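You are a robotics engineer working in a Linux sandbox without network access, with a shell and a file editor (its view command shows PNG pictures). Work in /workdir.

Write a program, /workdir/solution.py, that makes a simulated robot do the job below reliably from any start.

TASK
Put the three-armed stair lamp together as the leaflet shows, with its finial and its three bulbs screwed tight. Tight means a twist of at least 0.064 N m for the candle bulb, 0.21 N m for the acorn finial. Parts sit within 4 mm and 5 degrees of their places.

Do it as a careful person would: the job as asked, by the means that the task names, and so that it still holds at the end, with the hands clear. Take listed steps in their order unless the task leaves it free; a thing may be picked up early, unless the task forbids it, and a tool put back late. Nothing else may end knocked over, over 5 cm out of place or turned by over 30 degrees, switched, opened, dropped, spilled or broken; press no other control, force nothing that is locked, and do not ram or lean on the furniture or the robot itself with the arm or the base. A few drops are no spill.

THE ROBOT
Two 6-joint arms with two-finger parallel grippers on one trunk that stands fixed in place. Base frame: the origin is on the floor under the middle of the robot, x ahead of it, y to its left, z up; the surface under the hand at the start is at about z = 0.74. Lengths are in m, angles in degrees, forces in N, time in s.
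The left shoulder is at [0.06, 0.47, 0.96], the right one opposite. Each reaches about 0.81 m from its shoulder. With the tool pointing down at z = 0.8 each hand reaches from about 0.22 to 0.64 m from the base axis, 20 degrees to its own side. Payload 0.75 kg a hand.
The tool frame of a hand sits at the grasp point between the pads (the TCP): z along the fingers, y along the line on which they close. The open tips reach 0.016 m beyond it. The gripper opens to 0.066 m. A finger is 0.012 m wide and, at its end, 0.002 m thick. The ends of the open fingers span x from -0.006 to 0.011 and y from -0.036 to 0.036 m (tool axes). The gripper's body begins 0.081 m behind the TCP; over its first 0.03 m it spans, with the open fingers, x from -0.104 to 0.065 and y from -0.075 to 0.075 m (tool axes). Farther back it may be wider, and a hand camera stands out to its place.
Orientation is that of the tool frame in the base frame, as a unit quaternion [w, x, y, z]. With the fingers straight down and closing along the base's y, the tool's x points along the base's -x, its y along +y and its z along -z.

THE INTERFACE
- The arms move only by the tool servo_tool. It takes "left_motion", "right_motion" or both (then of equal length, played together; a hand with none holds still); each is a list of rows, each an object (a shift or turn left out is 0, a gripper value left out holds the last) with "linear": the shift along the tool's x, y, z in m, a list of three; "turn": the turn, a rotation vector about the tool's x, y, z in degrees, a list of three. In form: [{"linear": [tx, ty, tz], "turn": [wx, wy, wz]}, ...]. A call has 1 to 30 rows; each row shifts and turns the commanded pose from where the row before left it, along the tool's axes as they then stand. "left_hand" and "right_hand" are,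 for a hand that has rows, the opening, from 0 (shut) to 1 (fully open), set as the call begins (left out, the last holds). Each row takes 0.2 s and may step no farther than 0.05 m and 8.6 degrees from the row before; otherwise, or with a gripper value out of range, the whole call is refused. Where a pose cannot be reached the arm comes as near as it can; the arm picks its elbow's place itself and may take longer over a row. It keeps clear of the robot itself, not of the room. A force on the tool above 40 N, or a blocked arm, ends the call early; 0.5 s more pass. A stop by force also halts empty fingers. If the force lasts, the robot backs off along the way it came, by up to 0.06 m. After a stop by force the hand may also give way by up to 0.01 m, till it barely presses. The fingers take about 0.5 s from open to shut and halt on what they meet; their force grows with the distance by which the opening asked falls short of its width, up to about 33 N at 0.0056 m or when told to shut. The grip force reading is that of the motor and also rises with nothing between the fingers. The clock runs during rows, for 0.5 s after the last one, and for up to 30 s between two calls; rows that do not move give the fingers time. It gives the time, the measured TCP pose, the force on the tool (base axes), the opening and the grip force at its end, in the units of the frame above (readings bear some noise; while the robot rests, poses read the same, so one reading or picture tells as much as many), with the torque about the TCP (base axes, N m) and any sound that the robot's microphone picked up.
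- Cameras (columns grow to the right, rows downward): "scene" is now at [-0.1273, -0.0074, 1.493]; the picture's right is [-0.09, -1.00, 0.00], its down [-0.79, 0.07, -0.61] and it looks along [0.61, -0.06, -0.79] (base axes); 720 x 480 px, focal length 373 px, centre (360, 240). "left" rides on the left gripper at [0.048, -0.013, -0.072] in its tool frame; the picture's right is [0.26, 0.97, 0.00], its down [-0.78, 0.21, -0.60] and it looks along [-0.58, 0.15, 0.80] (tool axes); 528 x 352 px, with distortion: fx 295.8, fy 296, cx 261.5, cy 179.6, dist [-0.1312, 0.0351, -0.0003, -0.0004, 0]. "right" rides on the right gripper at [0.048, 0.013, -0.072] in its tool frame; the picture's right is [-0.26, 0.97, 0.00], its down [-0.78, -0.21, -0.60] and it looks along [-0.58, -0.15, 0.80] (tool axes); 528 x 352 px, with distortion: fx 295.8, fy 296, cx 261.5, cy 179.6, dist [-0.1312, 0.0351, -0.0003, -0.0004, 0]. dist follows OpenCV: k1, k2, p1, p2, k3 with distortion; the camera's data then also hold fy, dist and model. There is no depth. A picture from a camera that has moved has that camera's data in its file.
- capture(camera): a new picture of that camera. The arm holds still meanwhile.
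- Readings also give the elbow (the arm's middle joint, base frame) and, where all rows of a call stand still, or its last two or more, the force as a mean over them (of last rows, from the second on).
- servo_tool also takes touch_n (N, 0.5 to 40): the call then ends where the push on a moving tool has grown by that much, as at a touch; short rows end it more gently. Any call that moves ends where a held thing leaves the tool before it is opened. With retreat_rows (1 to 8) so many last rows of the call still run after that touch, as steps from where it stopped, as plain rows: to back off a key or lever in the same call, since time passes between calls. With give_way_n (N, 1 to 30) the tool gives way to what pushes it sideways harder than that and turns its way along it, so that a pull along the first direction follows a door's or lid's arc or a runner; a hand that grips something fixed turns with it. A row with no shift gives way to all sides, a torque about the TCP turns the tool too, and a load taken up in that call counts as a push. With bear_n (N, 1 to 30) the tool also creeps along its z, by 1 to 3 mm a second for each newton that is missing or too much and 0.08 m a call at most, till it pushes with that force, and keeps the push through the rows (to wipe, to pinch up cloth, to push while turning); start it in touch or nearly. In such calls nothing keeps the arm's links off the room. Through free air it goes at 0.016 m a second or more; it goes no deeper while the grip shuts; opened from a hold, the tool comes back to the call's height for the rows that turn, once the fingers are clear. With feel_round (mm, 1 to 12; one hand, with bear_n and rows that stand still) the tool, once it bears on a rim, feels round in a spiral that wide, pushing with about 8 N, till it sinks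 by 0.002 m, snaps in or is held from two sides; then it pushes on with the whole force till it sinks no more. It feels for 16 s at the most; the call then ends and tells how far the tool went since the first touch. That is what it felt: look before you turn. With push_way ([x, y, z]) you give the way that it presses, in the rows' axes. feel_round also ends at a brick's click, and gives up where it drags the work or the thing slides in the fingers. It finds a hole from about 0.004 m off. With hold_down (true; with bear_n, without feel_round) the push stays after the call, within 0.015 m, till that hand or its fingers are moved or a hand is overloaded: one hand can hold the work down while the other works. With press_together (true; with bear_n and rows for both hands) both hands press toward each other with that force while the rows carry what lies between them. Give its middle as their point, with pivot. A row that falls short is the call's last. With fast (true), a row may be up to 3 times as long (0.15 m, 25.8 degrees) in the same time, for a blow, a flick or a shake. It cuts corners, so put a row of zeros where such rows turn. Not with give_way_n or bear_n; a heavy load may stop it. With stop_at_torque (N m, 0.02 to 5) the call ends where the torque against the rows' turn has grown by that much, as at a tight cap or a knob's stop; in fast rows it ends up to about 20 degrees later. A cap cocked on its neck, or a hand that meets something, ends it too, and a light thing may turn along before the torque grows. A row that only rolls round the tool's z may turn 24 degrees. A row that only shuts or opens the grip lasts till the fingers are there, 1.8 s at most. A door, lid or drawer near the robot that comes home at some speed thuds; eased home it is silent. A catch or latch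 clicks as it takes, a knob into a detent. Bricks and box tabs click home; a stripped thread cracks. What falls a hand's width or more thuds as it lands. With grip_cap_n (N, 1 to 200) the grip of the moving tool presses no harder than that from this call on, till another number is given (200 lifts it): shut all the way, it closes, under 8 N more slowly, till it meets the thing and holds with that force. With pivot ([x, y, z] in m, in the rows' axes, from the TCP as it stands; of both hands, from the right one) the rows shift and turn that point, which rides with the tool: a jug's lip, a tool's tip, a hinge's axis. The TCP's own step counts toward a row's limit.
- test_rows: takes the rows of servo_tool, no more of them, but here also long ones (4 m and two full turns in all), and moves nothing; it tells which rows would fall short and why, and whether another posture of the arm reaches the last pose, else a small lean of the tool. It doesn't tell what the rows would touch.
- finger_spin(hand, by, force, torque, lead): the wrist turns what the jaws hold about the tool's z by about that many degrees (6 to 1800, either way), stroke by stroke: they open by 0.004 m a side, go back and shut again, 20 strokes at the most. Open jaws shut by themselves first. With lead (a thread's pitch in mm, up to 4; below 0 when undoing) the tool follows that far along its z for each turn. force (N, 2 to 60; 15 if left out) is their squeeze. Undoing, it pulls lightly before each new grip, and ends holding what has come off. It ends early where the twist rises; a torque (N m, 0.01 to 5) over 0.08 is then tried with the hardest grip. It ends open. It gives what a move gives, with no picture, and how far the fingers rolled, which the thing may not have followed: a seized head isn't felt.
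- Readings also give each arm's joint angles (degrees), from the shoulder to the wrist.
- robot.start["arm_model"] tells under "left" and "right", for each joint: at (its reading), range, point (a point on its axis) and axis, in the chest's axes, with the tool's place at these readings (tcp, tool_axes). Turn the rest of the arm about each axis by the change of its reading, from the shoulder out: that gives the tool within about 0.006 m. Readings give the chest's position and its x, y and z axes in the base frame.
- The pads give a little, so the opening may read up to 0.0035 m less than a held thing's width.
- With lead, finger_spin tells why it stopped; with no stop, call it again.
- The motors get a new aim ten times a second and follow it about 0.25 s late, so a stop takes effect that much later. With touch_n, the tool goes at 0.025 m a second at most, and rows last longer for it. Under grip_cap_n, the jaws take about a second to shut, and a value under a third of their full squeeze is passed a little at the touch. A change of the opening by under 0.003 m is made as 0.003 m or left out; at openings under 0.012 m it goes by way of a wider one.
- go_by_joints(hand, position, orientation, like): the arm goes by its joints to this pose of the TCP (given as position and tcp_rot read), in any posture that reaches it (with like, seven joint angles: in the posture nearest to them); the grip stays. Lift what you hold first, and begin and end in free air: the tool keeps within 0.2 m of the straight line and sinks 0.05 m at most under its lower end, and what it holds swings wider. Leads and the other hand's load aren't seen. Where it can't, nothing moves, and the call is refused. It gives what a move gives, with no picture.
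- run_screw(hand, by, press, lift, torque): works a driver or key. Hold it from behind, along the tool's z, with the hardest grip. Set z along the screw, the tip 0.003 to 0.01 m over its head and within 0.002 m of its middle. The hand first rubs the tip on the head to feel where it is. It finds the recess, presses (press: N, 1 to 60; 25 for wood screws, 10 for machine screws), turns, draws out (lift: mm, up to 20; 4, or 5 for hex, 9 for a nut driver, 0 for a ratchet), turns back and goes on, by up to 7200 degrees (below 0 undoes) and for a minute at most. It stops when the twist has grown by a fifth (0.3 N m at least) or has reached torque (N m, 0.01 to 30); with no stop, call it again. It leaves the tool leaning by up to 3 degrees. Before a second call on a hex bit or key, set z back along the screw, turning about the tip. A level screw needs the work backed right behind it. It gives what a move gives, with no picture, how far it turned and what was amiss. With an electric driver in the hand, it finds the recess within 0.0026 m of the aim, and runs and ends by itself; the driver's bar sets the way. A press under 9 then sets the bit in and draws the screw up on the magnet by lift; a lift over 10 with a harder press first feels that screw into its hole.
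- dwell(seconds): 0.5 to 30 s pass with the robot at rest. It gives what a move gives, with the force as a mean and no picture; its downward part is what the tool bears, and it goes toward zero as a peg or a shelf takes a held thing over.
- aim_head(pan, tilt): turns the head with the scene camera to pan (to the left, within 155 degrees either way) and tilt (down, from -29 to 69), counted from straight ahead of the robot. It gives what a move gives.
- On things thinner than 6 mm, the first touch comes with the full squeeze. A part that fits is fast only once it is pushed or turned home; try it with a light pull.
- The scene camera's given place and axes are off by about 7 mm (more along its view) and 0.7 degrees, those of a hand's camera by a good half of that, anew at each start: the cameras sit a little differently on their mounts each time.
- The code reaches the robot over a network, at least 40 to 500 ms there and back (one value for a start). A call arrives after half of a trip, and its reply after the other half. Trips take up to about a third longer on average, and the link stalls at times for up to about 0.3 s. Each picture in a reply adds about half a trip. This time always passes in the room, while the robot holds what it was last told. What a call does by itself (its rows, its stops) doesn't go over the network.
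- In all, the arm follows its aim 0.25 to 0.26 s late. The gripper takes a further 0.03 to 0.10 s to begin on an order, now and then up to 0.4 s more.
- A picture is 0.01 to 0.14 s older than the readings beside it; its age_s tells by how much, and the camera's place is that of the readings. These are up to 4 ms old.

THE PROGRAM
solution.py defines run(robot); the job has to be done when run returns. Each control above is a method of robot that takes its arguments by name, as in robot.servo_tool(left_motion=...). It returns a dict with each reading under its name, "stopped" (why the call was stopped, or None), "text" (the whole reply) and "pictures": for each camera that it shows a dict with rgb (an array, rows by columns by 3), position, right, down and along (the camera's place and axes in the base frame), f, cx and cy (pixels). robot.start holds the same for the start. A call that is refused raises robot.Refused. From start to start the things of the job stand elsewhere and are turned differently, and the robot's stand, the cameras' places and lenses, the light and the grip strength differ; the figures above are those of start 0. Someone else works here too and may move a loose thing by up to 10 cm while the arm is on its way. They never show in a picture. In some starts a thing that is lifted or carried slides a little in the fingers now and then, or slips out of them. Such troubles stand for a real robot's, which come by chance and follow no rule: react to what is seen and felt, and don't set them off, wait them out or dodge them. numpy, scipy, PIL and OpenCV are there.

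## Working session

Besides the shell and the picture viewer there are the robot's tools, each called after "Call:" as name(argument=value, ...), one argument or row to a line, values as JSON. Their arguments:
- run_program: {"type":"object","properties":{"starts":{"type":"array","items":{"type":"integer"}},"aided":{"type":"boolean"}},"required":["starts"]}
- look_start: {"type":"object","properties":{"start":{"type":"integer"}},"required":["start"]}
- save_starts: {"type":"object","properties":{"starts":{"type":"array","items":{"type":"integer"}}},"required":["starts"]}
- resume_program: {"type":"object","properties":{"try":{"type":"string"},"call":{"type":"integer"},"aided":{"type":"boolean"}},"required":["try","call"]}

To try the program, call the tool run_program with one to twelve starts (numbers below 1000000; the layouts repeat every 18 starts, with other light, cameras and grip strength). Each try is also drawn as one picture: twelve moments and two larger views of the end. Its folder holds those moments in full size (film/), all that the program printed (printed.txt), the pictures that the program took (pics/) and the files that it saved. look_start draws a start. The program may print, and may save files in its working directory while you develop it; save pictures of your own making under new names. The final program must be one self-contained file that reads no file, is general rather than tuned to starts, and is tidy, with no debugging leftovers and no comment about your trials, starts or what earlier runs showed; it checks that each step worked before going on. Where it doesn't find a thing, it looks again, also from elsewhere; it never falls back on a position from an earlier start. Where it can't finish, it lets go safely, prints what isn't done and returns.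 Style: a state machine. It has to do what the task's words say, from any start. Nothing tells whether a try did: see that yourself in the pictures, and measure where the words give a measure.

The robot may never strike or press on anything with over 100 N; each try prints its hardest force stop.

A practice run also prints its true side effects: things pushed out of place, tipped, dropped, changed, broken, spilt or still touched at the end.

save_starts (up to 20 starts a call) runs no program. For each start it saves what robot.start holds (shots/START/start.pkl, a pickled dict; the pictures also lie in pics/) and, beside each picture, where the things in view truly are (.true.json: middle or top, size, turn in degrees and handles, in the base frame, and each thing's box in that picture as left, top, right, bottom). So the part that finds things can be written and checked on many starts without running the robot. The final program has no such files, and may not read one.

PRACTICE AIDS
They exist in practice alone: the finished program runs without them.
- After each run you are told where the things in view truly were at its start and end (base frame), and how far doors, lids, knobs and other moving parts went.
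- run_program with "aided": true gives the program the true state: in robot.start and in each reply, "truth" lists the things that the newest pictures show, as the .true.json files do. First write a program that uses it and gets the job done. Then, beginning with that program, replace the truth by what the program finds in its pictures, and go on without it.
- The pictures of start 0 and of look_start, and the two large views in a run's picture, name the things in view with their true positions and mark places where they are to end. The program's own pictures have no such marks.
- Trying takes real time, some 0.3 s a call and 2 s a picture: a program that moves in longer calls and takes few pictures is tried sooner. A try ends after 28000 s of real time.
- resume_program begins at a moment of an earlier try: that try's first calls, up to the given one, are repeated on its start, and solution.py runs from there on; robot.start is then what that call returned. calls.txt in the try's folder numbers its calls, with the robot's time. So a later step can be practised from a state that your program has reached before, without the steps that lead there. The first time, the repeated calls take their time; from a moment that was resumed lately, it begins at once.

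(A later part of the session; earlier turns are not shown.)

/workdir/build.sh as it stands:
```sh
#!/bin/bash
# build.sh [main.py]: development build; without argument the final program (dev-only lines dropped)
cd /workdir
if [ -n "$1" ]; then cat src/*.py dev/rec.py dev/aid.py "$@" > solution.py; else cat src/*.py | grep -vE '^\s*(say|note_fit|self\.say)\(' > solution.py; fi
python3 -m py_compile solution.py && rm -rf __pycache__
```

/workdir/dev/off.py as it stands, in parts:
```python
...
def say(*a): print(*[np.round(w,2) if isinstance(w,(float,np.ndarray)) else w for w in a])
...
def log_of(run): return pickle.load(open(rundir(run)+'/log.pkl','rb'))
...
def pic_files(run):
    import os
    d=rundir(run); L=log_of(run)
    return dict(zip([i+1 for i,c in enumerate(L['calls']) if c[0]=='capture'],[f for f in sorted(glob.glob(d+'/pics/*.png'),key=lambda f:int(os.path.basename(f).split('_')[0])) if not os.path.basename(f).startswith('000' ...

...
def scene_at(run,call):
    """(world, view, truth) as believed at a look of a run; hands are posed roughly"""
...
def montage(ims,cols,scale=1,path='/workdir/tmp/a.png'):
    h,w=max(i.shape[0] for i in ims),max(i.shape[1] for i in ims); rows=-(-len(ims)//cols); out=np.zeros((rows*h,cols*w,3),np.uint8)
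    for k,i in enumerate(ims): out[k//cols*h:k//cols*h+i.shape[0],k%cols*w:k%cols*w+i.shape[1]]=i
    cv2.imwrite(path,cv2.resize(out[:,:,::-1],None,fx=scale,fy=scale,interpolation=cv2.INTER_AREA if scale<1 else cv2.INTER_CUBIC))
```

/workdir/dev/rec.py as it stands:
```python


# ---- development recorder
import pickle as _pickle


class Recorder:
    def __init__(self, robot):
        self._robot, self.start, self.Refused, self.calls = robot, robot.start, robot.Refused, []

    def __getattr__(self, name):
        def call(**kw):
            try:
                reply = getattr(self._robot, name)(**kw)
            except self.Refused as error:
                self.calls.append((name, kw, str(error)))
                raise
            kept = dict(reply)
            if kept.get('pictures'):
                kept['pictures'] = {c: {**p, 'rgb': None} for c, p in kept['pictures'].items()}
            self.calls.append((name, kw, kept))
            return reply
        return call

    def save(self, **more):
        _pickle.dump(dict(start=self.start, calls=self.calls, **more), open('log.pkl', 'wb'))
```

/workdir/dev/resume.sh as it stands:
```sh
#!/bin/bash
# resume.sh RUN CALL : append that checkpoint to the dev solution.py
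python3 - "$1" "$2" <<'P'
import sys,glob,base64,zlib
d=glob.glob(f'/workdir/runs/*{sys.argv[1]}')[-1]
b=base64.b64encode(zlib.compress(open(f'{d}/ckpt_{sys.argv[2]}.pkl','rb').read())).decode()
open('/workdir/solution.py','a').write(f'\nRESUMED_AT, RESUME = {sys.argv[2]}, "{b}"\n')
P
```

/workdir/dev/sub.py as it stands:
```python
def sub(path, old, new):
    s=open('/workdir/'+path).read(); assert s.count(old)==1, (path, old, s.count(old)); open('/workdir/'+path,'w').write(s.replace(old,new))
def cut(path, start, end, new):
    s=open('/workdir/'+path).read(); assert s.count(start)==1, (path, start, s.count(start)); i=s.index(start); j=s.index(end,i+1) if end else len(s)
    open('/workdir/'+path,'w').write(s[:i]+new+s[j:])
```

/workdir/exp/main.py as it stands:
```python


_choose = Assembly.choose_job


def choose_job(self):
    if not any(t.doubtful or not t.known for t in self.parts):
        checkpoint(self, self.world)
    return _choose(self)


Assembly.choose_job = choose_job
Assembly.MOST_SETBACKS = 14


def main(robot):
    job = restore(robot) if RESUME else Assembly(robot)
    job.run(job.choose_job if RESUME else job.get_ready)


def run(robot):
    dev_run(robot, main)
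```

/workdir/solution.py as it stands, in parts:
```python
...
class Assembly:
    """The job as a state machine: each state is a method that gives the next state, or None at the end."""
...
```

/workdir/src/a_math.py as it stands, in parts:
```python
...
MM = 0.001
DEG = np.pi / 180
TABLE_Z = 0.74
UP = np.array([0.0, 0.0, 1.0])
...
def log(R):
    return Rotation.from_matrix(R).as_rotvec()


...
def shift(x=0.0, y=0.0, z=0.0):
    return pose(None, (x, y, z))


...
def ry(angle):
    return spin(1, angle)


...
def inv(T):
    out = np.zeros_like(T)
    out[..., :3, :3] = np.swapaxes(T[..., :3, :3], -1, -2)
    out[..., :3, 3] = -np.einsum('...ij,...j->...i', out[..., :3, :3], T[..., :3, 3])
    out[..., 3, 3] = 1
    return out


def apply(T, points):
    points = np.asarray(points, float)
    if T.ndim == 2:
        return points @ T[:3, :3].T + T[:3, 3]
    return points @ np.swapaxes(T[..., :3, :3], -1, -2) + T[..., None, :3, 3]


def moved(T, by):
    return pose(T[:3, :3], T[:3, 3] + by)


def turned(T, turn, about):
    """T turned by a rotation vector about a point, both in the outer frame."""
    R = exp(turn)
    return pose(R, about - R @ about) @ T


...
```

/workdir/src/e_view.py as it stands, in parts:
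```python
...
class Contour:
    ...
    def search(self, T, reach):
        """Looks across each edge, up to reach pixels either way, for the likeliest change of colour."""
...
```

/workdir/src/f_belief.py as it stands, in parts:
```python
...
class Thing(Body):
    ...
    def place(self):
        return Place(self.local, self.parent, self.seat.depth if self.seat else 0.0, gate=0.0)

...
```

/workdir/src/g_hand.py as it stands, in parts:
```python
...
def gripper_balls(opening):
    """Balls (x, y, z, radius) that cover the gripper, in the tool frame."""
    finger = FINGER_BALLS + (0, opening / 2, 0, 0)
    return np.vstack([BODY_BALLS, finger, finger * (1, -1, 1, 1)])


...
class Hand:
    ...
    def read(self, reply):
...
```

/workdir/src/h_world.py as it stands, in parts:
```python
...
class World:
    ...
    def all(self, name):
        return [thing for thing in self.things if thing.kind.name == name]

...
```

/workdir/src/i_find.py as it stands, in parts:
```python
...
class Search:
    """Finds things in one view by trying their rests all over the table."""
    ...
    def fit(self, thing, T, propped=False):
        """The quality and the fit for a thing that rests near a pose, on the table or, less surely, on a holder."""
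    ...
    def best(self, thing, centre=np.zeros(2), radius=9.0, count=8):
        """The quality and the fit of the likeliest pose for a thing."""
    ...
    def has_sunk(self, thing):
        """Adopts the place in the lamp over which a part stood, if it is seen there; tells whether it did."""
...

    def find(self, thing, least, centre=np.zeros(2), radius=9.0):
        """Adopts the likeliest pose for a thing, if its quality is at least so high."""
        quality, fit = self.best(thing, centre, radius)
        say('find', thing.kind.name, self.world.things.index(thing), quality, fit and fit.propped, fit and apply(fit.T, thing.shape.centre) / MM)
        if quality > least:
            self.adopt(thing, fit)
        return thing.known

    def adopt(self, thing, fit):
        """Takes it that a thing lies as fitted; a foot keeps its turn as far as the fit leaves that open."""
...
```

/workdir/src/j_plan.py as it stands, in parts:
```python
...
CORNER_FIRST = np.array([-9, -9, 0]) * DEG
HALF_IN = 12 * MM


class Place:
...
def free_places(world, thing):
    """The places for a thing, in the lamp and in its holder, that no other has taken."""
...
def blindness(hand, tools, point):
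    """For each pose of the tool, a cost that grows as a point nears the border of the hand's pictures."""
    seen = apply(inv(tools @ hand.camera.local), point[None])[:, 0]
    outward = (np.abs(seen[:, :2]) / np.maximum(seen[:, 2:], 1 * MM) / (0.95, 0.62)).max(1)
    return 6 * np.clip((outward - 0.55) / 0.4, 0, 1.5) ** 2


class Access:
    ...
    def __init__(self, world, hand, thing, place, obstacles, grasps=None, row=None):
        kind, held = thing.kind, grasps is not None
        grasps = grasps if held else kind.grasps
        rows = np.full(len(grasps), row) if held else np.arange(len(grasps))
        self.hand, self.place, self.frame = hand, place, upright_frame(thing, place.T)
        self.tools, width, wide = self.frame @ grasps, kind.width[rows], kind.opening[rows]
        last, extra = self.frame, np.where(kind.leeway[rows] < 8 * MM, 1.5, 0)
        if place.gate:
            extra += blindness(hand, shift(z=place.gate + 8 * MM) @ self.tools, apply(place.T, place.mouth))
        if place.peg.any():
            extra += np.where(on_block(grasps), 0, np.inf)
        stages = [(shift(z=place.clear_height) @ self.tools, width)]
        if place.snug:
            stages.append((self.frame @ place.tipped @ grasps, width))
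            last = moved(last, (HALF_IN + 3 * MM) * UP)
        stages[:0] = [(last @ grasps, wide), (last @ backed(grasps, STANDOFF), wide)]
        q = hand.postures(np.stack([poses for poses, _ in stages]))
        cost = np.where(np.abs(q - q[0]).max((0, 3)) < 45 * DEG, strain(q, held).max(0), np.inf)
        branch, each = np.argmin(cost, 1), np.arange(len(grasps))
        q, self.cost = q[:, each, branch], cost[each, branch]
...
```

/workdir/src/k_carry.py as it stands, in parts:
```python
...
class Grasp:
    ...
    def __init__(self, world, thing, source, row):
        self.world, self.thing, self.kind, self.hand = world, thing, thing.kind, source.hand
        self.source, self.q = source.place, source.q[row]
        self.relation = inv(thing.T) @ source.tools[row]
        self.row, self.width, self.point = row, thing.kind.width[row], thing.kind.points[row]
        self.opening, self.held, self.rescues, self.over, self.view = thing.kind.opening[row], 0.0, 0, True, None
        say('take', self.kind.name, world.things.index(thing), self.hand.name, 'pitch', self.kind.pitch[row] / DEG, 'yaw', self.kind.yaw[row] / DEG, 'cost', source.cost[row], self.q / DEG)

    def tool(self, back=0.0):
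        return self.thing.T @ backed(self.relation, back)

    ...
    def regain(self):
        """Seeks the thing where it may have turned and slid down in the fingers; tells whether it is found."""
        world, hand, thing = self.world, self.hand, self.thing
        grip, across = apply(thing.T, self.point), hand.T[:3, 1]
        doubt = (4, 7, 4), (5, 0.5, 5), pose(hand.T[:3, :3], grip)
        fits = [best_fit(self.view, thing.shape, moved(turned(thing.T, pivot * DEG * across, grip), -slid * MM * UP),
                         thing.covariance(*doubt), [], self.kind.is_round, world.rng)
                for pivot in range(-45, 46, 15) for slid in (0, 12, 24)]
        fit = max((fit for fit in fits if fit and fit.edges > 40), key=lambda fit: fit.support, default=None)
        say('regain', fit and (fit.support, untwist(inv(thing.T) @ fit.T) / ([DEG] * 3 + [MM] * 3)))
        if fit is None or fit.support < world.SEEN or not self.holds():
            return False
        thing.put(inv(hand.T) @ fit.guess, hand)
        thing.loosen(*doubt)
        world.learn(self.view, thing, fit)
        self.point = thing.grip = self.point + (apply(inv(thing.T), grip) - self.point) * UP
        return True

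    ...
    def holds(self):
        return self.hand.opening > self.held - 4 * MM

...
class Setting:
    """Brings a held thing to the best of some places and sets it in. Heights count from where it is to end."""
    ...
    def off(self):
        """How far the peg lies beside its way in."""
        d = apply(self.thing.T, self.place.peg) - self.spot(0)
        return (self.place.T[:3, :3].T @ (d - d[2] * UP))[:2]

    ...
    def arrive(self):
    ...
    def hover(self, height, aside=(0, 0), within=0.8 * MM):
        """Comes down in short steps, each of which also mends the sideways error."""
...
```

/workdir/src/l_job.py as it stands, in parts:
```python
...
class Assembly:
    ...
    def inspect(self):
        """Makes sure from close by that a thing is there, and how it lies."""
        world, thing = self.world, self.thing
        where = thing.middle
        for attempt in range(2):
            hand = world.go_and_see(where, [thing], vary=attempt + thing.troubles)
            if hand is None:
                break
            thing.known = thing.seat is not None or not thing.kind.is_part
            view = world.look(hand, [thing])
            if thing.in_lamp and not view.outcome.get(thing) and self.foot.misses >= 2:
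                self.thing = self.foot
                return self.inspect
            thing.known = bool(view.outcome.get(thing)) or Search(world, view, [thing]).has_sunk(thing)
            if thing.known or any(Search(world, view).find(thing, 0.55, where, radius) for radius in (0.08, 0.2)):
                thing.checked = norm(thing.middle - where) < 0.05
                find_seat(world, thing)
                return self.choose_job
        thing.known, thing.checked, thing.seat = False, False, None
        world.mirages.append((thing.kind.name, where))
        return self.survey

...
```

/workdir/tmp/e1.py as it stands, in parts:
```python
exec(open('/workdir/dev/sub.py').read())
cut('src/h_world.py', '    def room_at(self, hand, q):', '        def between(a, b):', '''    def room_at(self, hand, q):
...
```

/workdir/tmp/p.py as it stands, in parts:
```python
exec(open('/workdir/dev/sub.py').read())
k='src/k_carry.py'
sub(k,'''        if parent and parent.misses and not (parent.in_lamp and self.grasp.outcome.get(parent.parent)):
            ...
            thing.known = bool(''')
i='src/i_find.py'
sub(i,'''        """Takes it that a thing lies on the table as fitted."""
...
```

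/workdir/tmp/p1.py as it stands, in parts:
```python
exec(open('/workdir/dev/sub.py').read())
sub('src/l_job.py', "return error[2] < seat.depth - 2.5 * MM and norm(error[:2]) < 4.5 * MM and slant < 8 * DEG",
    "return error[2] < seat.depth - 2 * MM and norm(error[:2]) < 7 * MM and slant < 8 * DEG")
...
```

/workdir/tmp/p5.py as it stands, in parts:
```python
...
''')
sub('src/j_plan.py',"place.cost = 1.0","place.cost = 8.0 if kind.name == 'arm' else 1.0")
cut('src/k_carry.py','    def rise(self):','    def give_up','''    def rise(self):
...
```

```bash
cd /workdir && cat > tmp/e2.py <<'E'
exec(open('/workdir/dev/sub.py').read())
sub('src/k_carry.py', '''        self.relation = inv(thing.T) @ source.tools[row]
        self.row, self.width, self.point = row, thing.kind.width[row], thing.kind.points[row]
        self.opening, self.held, self.rescues, self.over, self.view = thing.kind.opening[row], 0.0, 0, True, None
''', '''        self.row, self.width, self.point = row, thing.kind.width[row], thing.kind.points[row]
        self.opening, self.held, self.rescues, self.over, self.view = thing.kind.opening[row], 0.0, 0, True, None
        balls = gripper_balls(self.opening)
        over_table = (apply(source.tools[row], balls[:, :3])[:, 2] - balls[:, 3]).min() - TABLE_Z
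        self.relation = inv(thing.T) @ moved(source.tools[row], max(3 * MM - over_table, 0) * UP)
''')
sub('src/k_carry.py', "if fit is None or fit.support < world.SEEN or not self.holds():", "if fit is None or fit.support < 0.4 or not self.holds():")
sub('src/j_plan.py', '''            extra += blindness(hand, shift(z=place.gate + 8 * MM) @ self.tools, apply(place.T, place.mouth))
''', '''            extra += blindness(hand, shift(z=place.gate + 8 * MM) @ self.tools, apply(place.T, place.mouth))
        if place.gate and kind.name == 'column':
            extra += 12 * (np.abs(kind.pitch[rows] + 34 * DEG) < 20 * DEG)  # seen from its end, its tilt does not show
''')
E
python3 tmp/e2.py; python3 dev/brief.py 034_start127 | cut -c1-400 | tail -12; python3 dev/lg.py 034_start127 145 222 | cut -c1-200 | head -90
```

```text
== 034_start127 438
56 site [340. 60.] cost 19.89 False ['cover', 'finial']
56 cover 10 l p0 y315 c0.0 ->None(600,475) c0.0 relT  lean 0/0
87 site [340. 60.] cost 14.39 False ['finial']
87 finial 15 l p68 y0 c0.83 ->None(555,126) c0.9 relT  lean 89/90
120 site [340. 60.] cost 14.37 False []
120 foot 3 r p30 y45 c0.3 relT  lean 0/0
145 site [342.65 58.24] cost 10.05 True []
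145 arm 9 l p25 y180 c0.38 ->foot(282,148) c1.58 relT [2.1 1.93 15.07] lean 4/?
199 arm 9 l p20 y180 c0.55 push [3.21 -4.52 -4.33] [survey 218] [survey 227] [survey 256] !!327 the arm is nowhere to be seen [survey 328] [survey 336] [survey 364] !!435 the arm is nowhere to be seen
145 released True None 0.01 [([0.347, 0.057, 0.834], -86.0, 0, [0.74, 0.928])]
145 STATE choose_job
145 site [342.65  58.24] cost 10.05 True []
145 STATE take
145 take arm 9 left pitch 25.0 yaw 180.0 cost 0.38 [ 17.33  55.81  55.68 -23.31  70.09 105.2 ]
158 settled [-0.54  0.18  0.19 -0.03  0.28 -0.69]
159 grip 15.4 15.6
161 in hand [-0.    0.18 -0.    0.92 -0.45  0.21] sag [-0.04  1.69  0.44  0.36  0.17  0.23]
161 STATE set_down
161 put arm on foot [281.66 148.28 857.24] cost 1.58 [ 55.1   19.06 109.43   3.47  24.68   2.03]
169   seen [ 5.63  4.36 39.93] virtual [ 5.9   4.78 40.26] tilt [ 0.32 -1.08 -0.43] F [ 3.08  0.45 -1.5 ] e 0.8
171   seen [ 3.19 -4.8  30.65] virtual [ 3.36 -4.72 30.71] tilt [-9.02 -9.19  0.1 ] F [ 2.8  -0.33 -0.6 ] e 0.5
174   hover [ 3.25 -3.95 23.27] virtual [ 3.24 -3.95 23.27] tilt [-8.85 -8.77  0.16] F [-2.02  0.05 -0.3 ] e 0.3
175   pressed [ 3.34 -3.7  19.41] virtual [ 3.01 -3.01 17.3 ] tilt [-9.15 -8.41  0.13] F [ 3.51 -0.7   4.1 ] e 0.9
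176   borne [ 4.07  0.45 16.95] virtual [ 2.81  6.15 13.93] tilt [ -8.9  -10.03   0.08] F [ 7.03 -1.76  3.41] e 0.8
177   borne [ 6.2   0.52 15.25] virtual [ 6.5   7.32 11.77] tilt [-8.9  -9.48  0.07] F [ 1.27 -0.62 -4.5 ] e 1.3
180   seen [ 7.28  0.63 28.42] virtual [ 7.6   0.5  28.71] tilt [-8.78 -9.83 -0.52] F [-0.02  0.5  -3.6 ] e 0.9
182   seen [ 2.22 -3.95 34.84] virtual [ 2.12 -3.83 35.12] tilt [-7.21 -7.38  0.25] F [-3.07  0.29 -1.8 ] e 0.4
186   hover [ 2.85 -3.08 24.12] virtual [ 2.82 -3.08 24.13] tilt [-7.05 -5.94 -0.19] F [0.25 0.19 0.2 ] e 0.1
187   pressed [ 0.94 -3.2  19.34] virtual [ 2.99 -3.02 17.29] tilt [-7.04 -5.5  -0.05] F [0.39 0.58 5.5 ] e 1.5
188   borne [ 0.05  0.83 18.14] virtual [ 3.09  5.93 13.76] tilt [-6.92 -7.32  0.45] F [ 6.28 -2.86  4.11] e 1.3
189   borne [ 1.45  0.1  16.6 ] virtual [ 3.29  6.03 12.36] tilt [-7.17 -7.51  0.11] F [ 3.48 -0.93  1.6 ] e 0.4
190   borne [ 2.85 -0.07 12.91] virtual [7.   0.14 4.13] tilt [ 0.08 -0.1  -0.26] F [ 7.46 -0.76 13.51] e 3.3
191   pressed [ 3.05 -0.33 11.34] virtual [-0.   -0.01  9.01] tilt [ 0.14 -2.07  0.11] F [13.23 -1.2   7.32] e 1.3
192   borne [ 3.15 -0.09 10.01] virtual [ 1.92 -0.05  7.44] tilt [-0.56 -1.75  0.39] F [ 3.63 -0.55 -1.6 ] e 0.9
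193   seen [3.45 0.65 9.95] virtual [2.1  1.06 7.62] tilt [-0.47 -1.78  0.42] F [ 3.63 -0.54 -1.6 ] e 0.9
193 STATE let_go
198 released True [ 2.1   1.93 15.07] 3.68 []
199 STATE choose_job
199 STATE fasten
199 take arm 9 left pitch 20.0 yaw 180.0 cost 0.55 [ 54.67  20.57 105.15   2.95  32.15   2.15]
207 settled [-0.01  1.13  0.24  0.16 -0.33  0.29]
210 pushed [ 3.21 -4.52 -4.33] [ 0.7 -1.3  5.3] []
213 STATE choose_job
213 STATE inspect
216 find arm 9 0.35 False [318.56 127.98 759.19]
216 find arm 9 0.41 False [322.52 127.34 746.96]
218 find arm 9 0.45 False [328.23 125.08 749.38]
218 find arm 9 0.45 False [326.31 125.72 752.34]
218 STATE survey
222 find arm 9 0.52 False [332.57 128.2  755.06]
222 STATE choose_job
222 STATE inspect
```

```bash
cd /workdir && cat > tmp/t2.py <<'E'
exec(open('/workdir/dev/off.py').read())
run='034_start127'; L=log_of(run)
looks=[(n[1],n[2]) for n in L['notes'] if n[0]=='look' and 190<n[1]<260]
print(looks)
files=pic_files(run)
for c in (193,198,199,216,218,222):
    print(c,[ (t['name'],np.round(t['centre'],3),t.get('tilt'),t.get('yaw',t.get('turn'))) for t in L['calls'][c-1][2].get('truth',[]) if t['name'] in('lamp arm','lamp foot')])
ims=[cv2.imread(files[c])[:,:,::-1] for c in (193,198,216,218)]
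ims.append(cv2.resize(cv2.imread(files[199])[180:400,120:450,::-1],(528,352),interpolation=cv2.INTER_CUBIC))
ims.append(cv2.resize(cv2.imread(files[222])[180:400,120:450,::-1],(528,352),interpolation=cv2.INTER_CUBIC))
montage(ims,3)
E
rm -f tmp/a.png; python3 tmp/t2.py
```

```text
[(193, 'left'), (198, 'left'), (199, 'scene'), (202, 'left'), (204, 'left'), (216, 'left'), (218, 'left'), (222, 'scene'), (225, 'left'), (227, 'left'), (231, 'scene'), (234, 'left'), (236, 'left'), (238, 'left'), (241, 'left'), (243, 'left'), (248, 'right'), (253, 'left'), (256, 'left')]
193 [('lamp foot', array([0.35, 0.06, 0.83]), 0, -86.0), ('lamp arm', array([0.49, 0.49, 0.77]), 0, -86.0), ('lamp arm', array([0.31, 0.11, 0.8 ]), 45, 124.0), ('lamp arm', array([0.34, 0.34, 0.77]), 0, -9.0)]
198 [('lamp foot', array([0.35, 0.06, 0.83]), 0, -86.0), ('lamp arm', array([0.49, 0.49, 0.77]), 0, -86.0), ('lamp arm', array([0.31, 0.11, 0.8 ]), 65, 123.0), ('lamp arm', array([0.34, 0.34, 0.77]), 0, -9.0)]
199 [('lamp foot', array([0.35, 0.06, 0.83]), 0, -86.0), ('lamp arm', array([0.49, 0.49, 0.77]), 0, -86.0), ('lamp arm', array([0.31, 0.11, 0.8 ]), 65, 123.0), ('lamp arm', array([0.34, 0.34, 0.77]), 0, -9.0)]
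216 [('lamp foot', array([0.35, 0.06, 0.83]), 0, -86.0), ('lamp arm', array([0.49, 0.49, 0.77]), 0, -86.0), ('lamp arm', array([0.31, 0.12, 0.8 ]), 64, 124.0), ('lamp arm', array([0.34, 0.34, 0.77]), 0, -9.0)]
218 [('lamp foot', array([0.35, 0.06, 0.83]), 0, -86.0), ('lamp arm', array([0.49, 0.49, 0.77]), 0, -86.0), ('lamp arm', array([0.31, 0.12, 0.8 ]), 64, 124.0), ('lamp arm', array([0.34, 0.34, 0.77]), 0, -9.0)]
222 [('lamp foot', array([0.35, 0.06, 0.83]), 0, -86.0), ('lamp arm', array([0.49, 0.49, 0.77]), 0, -86.0), ('lamp arm', array([0.31, 0.12, 0.8 ]), 64, 124.0), ('lamp arm', array([0.34, 0.34, 0.77]), 0, -9.0)]
```

View /workdir/tmp/a.png

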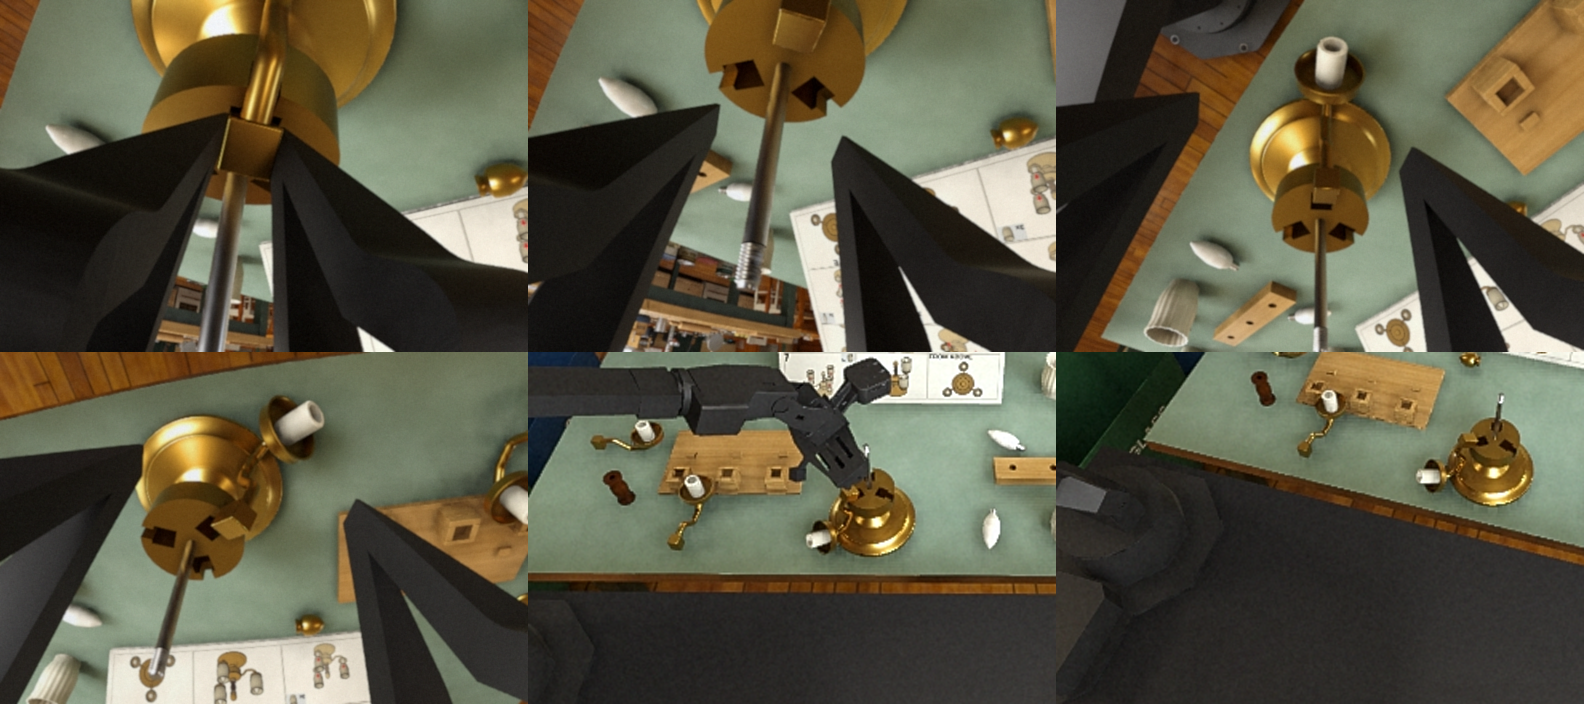

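```bash
cd /workdir && cat > tmp/t3.py <<'E'
exec(open('/workdir/dev/off.py').read())
import functools
log_of=functools.lru_cache(2)(log_of); pic_files=functools.lru_cache(2)(pic_files)
run='034_start127'; G=np.array([-88.1,0,-40])*MM
for c in (199,216,218,222,225,227,231):
    w,v,truth=scene_at(run,c); th=w.things[9]; th.known=False
    s=Search(w,v,[th]); out=[]
    for place in [p for p in free_places(w,th) if p.in_lamp]:
        for p in (15,30,45,60,70):
            T=moved(turned(place.T,p*DEG*place.T[:3,1],apply(place.T,G)),16*MM*UP)
            q,f=s.fit(th,T,True)
            if f: out.append((q,p,f.support,apply(inv(place.T)@f.T,G)/MM-G/MM,log((inv(place.T)@f.T)[:3,:3])/DEG))
    out.sort(key=lambda o:-o[0])
    print(c,'ordinary',round(s.best(th,w.things[3].middle,0.2)[0],2))
    for o in out[:3]: say('   ',*o)
E
python3 tmp/t3.py
```

```text
199 ordinary -0.44
    0.59 60 0.82 [12.24  0.49 16.95] [-1.08 64.15 -0.68]
    0.57 45 0.81 [14.4   3.17 24.48] [ 1.19 64.81 -0.46]
    0.54 70 0.77 [11.46 -2.76 11.5 ] [-1.48 64.97 -0.95]
216 ordinary 0.42
    0.51 60 0.72 [23.13 -1.27 21.81] [ 0.62 64.02 -0.4 ]
    0.48 70 0.72 [23.09 -1.27 21.42] [ 0.73 64.04 -0.45]
    0.46 45 0.61 [23.29 -5.57 22.06] [ 2.6  64.16  1.99]
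218 ordinary 0.47
    0.51 45 0.69 [24.57 -0.02 23.07] [ 0.81 64.87 -1.18]
    0.5 60 0.69 [24.6  -0.1  22.76] [ 0.74 64.9  -1.17]
    0.49 30 0.7 [24.45 -0.01 23.15] [ 1.04 64.78 -1.23]
222 ordinary 0.62
    0.58 45 0.82 [23.88  2.31 25.23] [-0.05 64.42 -0.98]
    0.57 60 0.81 [21.13 -3.6  16.07] [ 0.21 63.6  -0.32]
    0.57 70 0.82 [19.29 -7.93  9.14] [ 0.99 63.24 -0.02]
225 ordinary 0.52
    0.53 45 0.74 [22.34 -1.22 20.56] [ 0.95 63.94 -0.59]
    0.52 60 0.74 [22.35 -1.22 20.56] [ 0.97 63.97 -0.6 ]
    0.44 70 0.64 [20.3  -3.72 17.95] [ 2.93 62.34  0.74]
227 ordinary 0.48
    0.53 45 0.74 [23.27 -1.44 21.38] [ 0.87 64.03 -0.51]
    0.32 60 0.4 [-1.69 -7.18 -7.06] [ 8.78 50.38  3.95]
    0.31 70 0.42 [20.8  -2.96 11.31] [-1.16 69.04  4.41]
231 ordinary 0.61
    0.62 45 0.85 [24.71  2.46 25.11] [ 0.99 64.34 -1.72]
    0.61 60 0.84 [22.92 -3.17 17.21] [ 1.45 63.99 -1.05]
    0.59 70 0.84 [21.18 -8.16 10.38] [ 0.57 63.39 -0.09]
```

```bash
cd /workdir && cat > tmp/e3.py <<'E'
exec(open('/workdir/dev/sub.py').read())
sub('src/i_find.py', '''    def find(self, thing, least,''', '''    def has_tipped_out(self, thing):
        """Adopts for an arm a pose in which it leans from a pocket down to the table, if it is seen so."""
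        places = [place for place in free_places(self.world, thing) if place.snug]
        fits = [self.fit(thing, place.T @ TIPPED_OUT, True) for place in places]
        quality, fit = max(fits, key=lambda pair: pair[0], default=(0.0, None))
        say('tipped', quality, fit and fit.support)
        if quality > 0.42 and fit.support > 0.62:
            self.adopt(thing, fit)
        return thing.known

    def find(self, thing, least,''')
sub('src/j_plan.py', '''HALF_IN = 12 * MM
''', '''HALF_IN = 12 * MM
TIPPED_OUT = shift(-65 * MM, 0, -18 * MM) @ ry(64 * DEG) @ shift(88 * MM, 0, 40 * MM)
''')
sub('src/l_job.py', '''            thing.known = bool(view.outcome.get(thing)) or Search(world, view, [thing]).has_sunk(thing)
            if thing.known or any(Search(world, view).find(thing, 0.55, where, radius) for radius in (0.08, 0.2)):
''', '''            search = Search(world, view, [thing])
            thing.known = bool(view.outcome.get(thing)) or search.has_sunk(thing)
            if thing.known or search.has_tipped_out(thing) or any(search.find(thing, 0.55, where, radius)
                                                                  for radius in (0.08, 0.2)):
''')
E
python3 tmp/e3.py; cat > tmp/t3.py <<'E'
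exec(open('/workdir/dev/off.py').read())
import functools
log_of=functools.lru_cache(2)(log_of); pic_files=functools.lru_cache(2)(pic_files)
for run,calls in (('034_start127',(199,216,218,222,225,227,231,234,236,238,241)),('034_start114',None),('034_start115',None)):
  L=log_of(run)
  if calls is None: calls=[n[1] for n in L['notes'] if n[0]=='look' and 30<n[1]<260][::2]
  line=''
  for c in calls:
    w,v,truth=scene_at(run,c)
    if not w.things[3].known: continue
    th=w.things[9]; th.known=False
    s=Search(w,v,[th]); out=[]
    for place in [p for p in free_places(w,th) if p.snug]:
        q,f=s.fit(th,place.T@TIPPED_OUT,True)
        if f: out.append((round(float(q),2),round(float(f.support),2)))
    out.sort(reverse=True)
    if run.endswith('127'): print(c,out)
    elif out and out[0][0]>0.3: line+=f' {c}:{out[0]}'
  print(run,len(calls),line)
E
python3 tmp/t3.py
```

```text
199 [(0.56, 0.79), (-0.16, 0.47)]
216 [(0.53, 0.71), (-0.75, 0.19), (-1.05, 0.18)]
218 [(0.54, 0.7), (-0.13, 0.38), (-0.21, 0.4)]
222 [(0.6, 0.81), (0.02, 0.57), (-0.17, 0.51)]
225 [(0.55, 0.75), (-0.05, 0.41), (-0.5, 0.37)]
227 [(0.56, 0.75), (-0.02, 0.39), (-0.61, 0.29)]
231 [(0.64, 0.85), (0.03, 0.71), (-0.14, 0.46)]
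234 [(0.52, 0.7), (-1.05, 0.21), (-1.07, 0.19)]
236 [(0.54, 0.72), (0.12, 0.59), (-1.07, 0.2)]
238 [(0.19, 0.8), (-1.09, 0.11)]
241 [(0.33, 0.75), (-0.54, 0.26), (-1.05, 0.12)]
034_start127 11 
034_start114 32 
034_start115 27 
```

```bash
cd /workdir && python3 - <<'E'
exec(open('/workdir/dev/sub.py').read())
sub('src/i_find.py', "if quality > 0.42 and fit.support > 0.62:", "if quality > 0.42:")
E
cat exp/main.py > exp/x13.py; cat >> exp/x13.py <<'E'


Assembly.STEPS = ('arm',)
Assembly.review = lambda self: None
E
./build.sh exp/x13.py && dev/resume.sh 034_start127 199 && tail -c 100 solution.py | head -c 20; ls runs | tail -2
```

```text
lNG1365PnWsrEk6+xBt6034_start125
034_start127
```

Call:
resume_program(
  try="034_start127",
  call=199,
  aided=true,
)

```text
start 127: the program ran to its end; ended at 661 s after 234 calls; force stops 0; side effects: none; picture: runs/035_start127/film.png
truly, at the start (base frame, m): lamp foot middle [0.422, 0.01, 0.834], turned -83.0 degrees; lamp arm middle [0.49, 0.486, 0.771], turned -86.0 degrees; fluted shade middle [0.323, -0.254, 0.78], turned 109.0 degrees; lamp arm middle [0.608, 0.325, 0.771], turned -104.0 degrees; fluted shade middle [0.424, -0.478, 0.78], turned -167.0 degrees; lamp arm middle [0.342, 0.342, 0.771], turned -9.0 degrees; fluted shade middle [0.646, -0.287, 0.78], turned 163.0 degrees; hub cover middle [0.331, 0.211, 0.754], turned 173.0 degrees; turned column middle [0.385, 0.465, 0.77], turned 95.0 degrees; candle bulb middle [0.341, -0.346, 0.753], turned -113.0 degrees; candle bulb middle [0.506, -0.178, 0.753], turned -121.0 degrees; candle bulb middle [0.324, -0.134, 0.753], turned -10.0 degrees; acorn finial middle [0.544, 0.053, 0.754], turned 158.0 degrees; bulb holder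 middle [0.44, -0.25, 0.75], turned -90.0 degrees; arm holder middle [0.462, 0.297, 0.757], turned -89.0 degrees; leaflet middle [0.704, 0.03, 0.873], turned -90.0 degrees
truly, at the end (base frame, m): lamp foot middle [0.341, 0.059, 0.834], turned -84.0 degrees; lamp arm middle [0.415, 0.067, 0.823], turned 6.0 degrees; fluted shade middle [0.323, -0.254, 0.78], turned 109.0 degrees; lamp arm middle [0.311, -0.008, 0.823], turned -114.0 degrees; fluted shade middle [0.424, -0.478, 0.78], turned -167.0 degrees; lamp arm middle [0.297, 0.119, 0.824], turned 126.0 degrees; fluted shade middle [0.646, -0.287, 0.78], turned 163.0 degrees; hub cover middle [0.608, 0.473, 0.754], turned -154.0 degrees; turned column middle [0.385, 0.465, 0.77], turned 95.0 degrees; candle bulb middle [0.341, -0.346, 0.753], turned -113.0 degrees; candle bulb middle [0.511, -0.181, 0.753], turned -41.0 degrees; candle bulb middle [0.324, -0.134, 0.753], turned -10.0 degrees; acorn finial middle [0.563, 0.141, 0.754], turned 0.0 degrees; arm holder middle [0.462, 0.297, 0.757], turned -89.0 degrees; bulb holder middle [0.44, -0.25, 0.75], turned -90.0 degrees
Setback: the arm does not go home in its pocket.
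Not done: shade, shade, shade, cover, bulb, bulb, bulb, column, finial.
```

```bash
cd /workdir && python3 dev/brief.py 035_start127 | cut -c1-330; grep -n "tipped" runs/035_start127/printed.txt | head; python3 dev/lg.py 035_start127 0 60 | cut -c1-170 | head -50
```

```text
== 035_start127 234
0 arm 9 l p20 y180 c0.55 push [0.4 0.55 -10.63] !!11 the arm does not go home in its pocket [survey 19]
27 site [339.49 62.17] cost 14.94 True ['arm']
27 arm 9 r p-38 y255 c0.25 ->None(618,-413) c1.13 relT  lean 56/57
53 site [339.74 62.53] cost 9.45 True []
53 arm 8 l p25 y180 c0.45 ->foot(448,75) c1.74 relT [-1.8 2.29 9.33] lean 2/2
86 arm 8 l p20 y180 c0.75 push [0.31 -0.17 -3.01]
102 arm 7 l p25 y180 c0.48 ->foot(277,149) c2.06 relT [-0.88 0.79 10.76] lean 3/2
135 arm 7 l p20 y180 c0.55 push [2.68 -1.49 -2.55]
150 arm 9 r p-68 y255 c0.64 ->None(438,-32) c0.91 relT  lean 56/57
181 arm 9 r p25 y180 c5.0 ->foot(297,-38) c3.79 relF [-1.39 -0.74 12.85] lean 2/2
217 arm 9 r p25 y180 c1.33 push [1.65 3.92 1.51]
0 STATE choose_job
0 STATE fasten
0 take arm 9 left pitch 20.0 yaw 180.0 cost 0.55 [ 54.67  20.57 105.15   2.95  32.15   2.15]
7 settled [-0.18  0.66 -0.16 -0.74 -0.3  -0.38]
10 pushed [  0.4    0.55 -10.63] [-0.1  0.3  1. ] []
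11 TROUBLE the arm does not go home in its pocket
11 STATE recover
14 STATE choose_job
14 STATE inspect
17 tipped -0.03 0.37
17 find arm 9 -1.04 False [293.62 118.9  828.64]
17 find arm 9 -0.17 False [306.77  -6.48 824.52]
19 tipped -0.14 0.24
19 find arm 9 -0.99 False [293.01 126.07 831.24]
19 find arm 9 -0.14 False [304.07  -4.33 820.92]
19 STATE survey
23 find arm 9 0.48 False [506.61 -20.62 762.27]
23 STATE choose_job
23 STATE inspect
27 tipped -0.05 None
27 find arm 9 0.63 False [510.95 -22.76 757.77]
27 STATE choose_job
27 site [339.49  62.17] cost 14.94 True ['arm']
27 STATE take
27 take arm 9 right pitch -37.5 yaw 255.0 cost 0.25 [48.9  55.58 56.86 -3.26 42.89 55.11]
33 settled [-0.11 -0.12 -0.1  -0.26  0.36  0.12]
34 grip 19.9 21.2
36 in hand [-0.09  1.45 -0.03  0.01 -0.55  3.01] sag [-0.06  2.05  0.19  0.21  0.5   0.  ]
36 STATE set_down
36 put arm on None [ 618.29 -413.08  779.2 ] cost 1.13 [ 10.91  47.07  74.3  -22.76  49.37 122.89]
40   seen [ 1.27  0.13 39.8 ] virtual [  1.09 -32.29  23.19] tilt [0.06 0.13 0.06] F [0. 0. 0.] e 0.1
42   seen [ 1.81  0.18 14.11] virtual [  0.97 -10.96   8.67] tilt [ 0.42  0.07 -0.13] F [0.41 0.1  0.29] e 0.2
45   hover [-0.02  0.23  5.66] virtual [ 0.21 -4.41  3.56] tilt [-0.05  0.94  0.27] F [-4.24 -0.28 -1.16] e 0.8
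46   pressed [1.29 0.15 0.32] virtual [-0.05  1.1  -0.77] tilt [ 0.15 -0.16 -0.16] F [ 1.29 -0.88  1.8 ] e 0.6
47   seen [2.77 0.19 0.45] virtual [-0.    1.09 -0.58] tilt [-0.01  0.04 -0.13] F [ 1.29 -0.88  1.8 ] e 0.6
47 STATE let_go
52 released True None 55.84 [([0.589, -0.441, 0.759], -4.0, 57, [0.716, 0.803])]
53 STATE choose_job
53 site [339.74  62.53] cost 9.45 True []
53 STATE take
53 take arm 8 left pitch 25.0 yaw 180.0 cost 0.45 [  1.26  32.7  102.19 -28.99  50.66 119.91]
```

```bash
cd /workdir && cat > tmp/t4.py <<'E'
exec(open('/workdir/dev/off.py').read())
L=log_of('035_start127')
print([(t['name'],np.round(t['centre'],3),t.get('tilt')) for t in L['start'].get('truth',[]) if t['name'] in('lamp arm','lamp foot')])
for c in (3,5,17,23):
    r=L['calls'][c-1][2]
    print(c,[(np.round(t['centre'],3),t.get('tilt')) for t in r.get('truth',[]) if t['name'] in('lamp arm',)])
E
python3 tmp/t4.py; ls runs/034_start127 | tr '\n' ' '
```

```text
[('lamp foot', array([0.34, 0.06, 0.83]), 0), ('lamp arm', array([0.49, 0.49, 0.77]), 0), ('lamp arm', array([ 0.51, -0.03,  0.76]), 57), ('lamp arm', array([0.34, 0.34, 0.77]), 0)]
3 [(array([0.49, 0.49, 0.77]), 0), (array([ 0.51, -0.03,  0.76]), 57), (array([0.34, 0.34, 0.77]), 0)]
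5 [(array([0.49, 0.49, 0.77]), 0), (array([ 0.51, -0.03,  0.76]), 57), (array([0.34, 0.34, 0.77]), 0)]
17 [(array([0.49, 0.49, 0.77]), 0), (array([ 0.51, -0.03,  0.76]), 57), (array([0.34, 0.34, 0.77]), 0)]
23 [(array([0.49, 0.49, 0.77]), 0), (array([ 0.51, -0.03,  0.76]), 57), (array([0.34, 0.34, 0.77]), 0)]
calls.txt ckpt_120.pkl ckpt_145.pkl ckpt_199.pkl ckpt_56.pkl ckpt_87.pkl film film.png log.pkl pics printed.txt solution.py 
```

```bash
cd /workdir && cat exp/x13.py > exp/x14.py; cat >> exp/x14.py <<'E'

_set_down = Assembly.set_down
DROPS = [0]


def set_down(self):
    if self.thing.held_firmly and self.targets[0].snug and DROPS[0] < 2:
        DROPS[0] += 1
        s = self.setting = Setting(self.grasp, self.targets)
        s.arrive()
        s.hover(s.place.depth + 3 * MM, np.array([(4, 8)[DROPS[0] - 1], 0]) * MM, 1.5 * MM)
        say('DROP')
        return self.let_go
    return _set_down(self)


_choose2 = Assembly.choose_job


def choose_job(self):
    if DROPS[0] == 2 and sum(arm.done for arm in self.world.all('arm')) >= 2:
        return None
    return _choose2(self)


Assembly.set_down = set_down
Assembly.choose_job = choose_job
E
./build.sh exp/x14.py
```

```text
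(no output)
```

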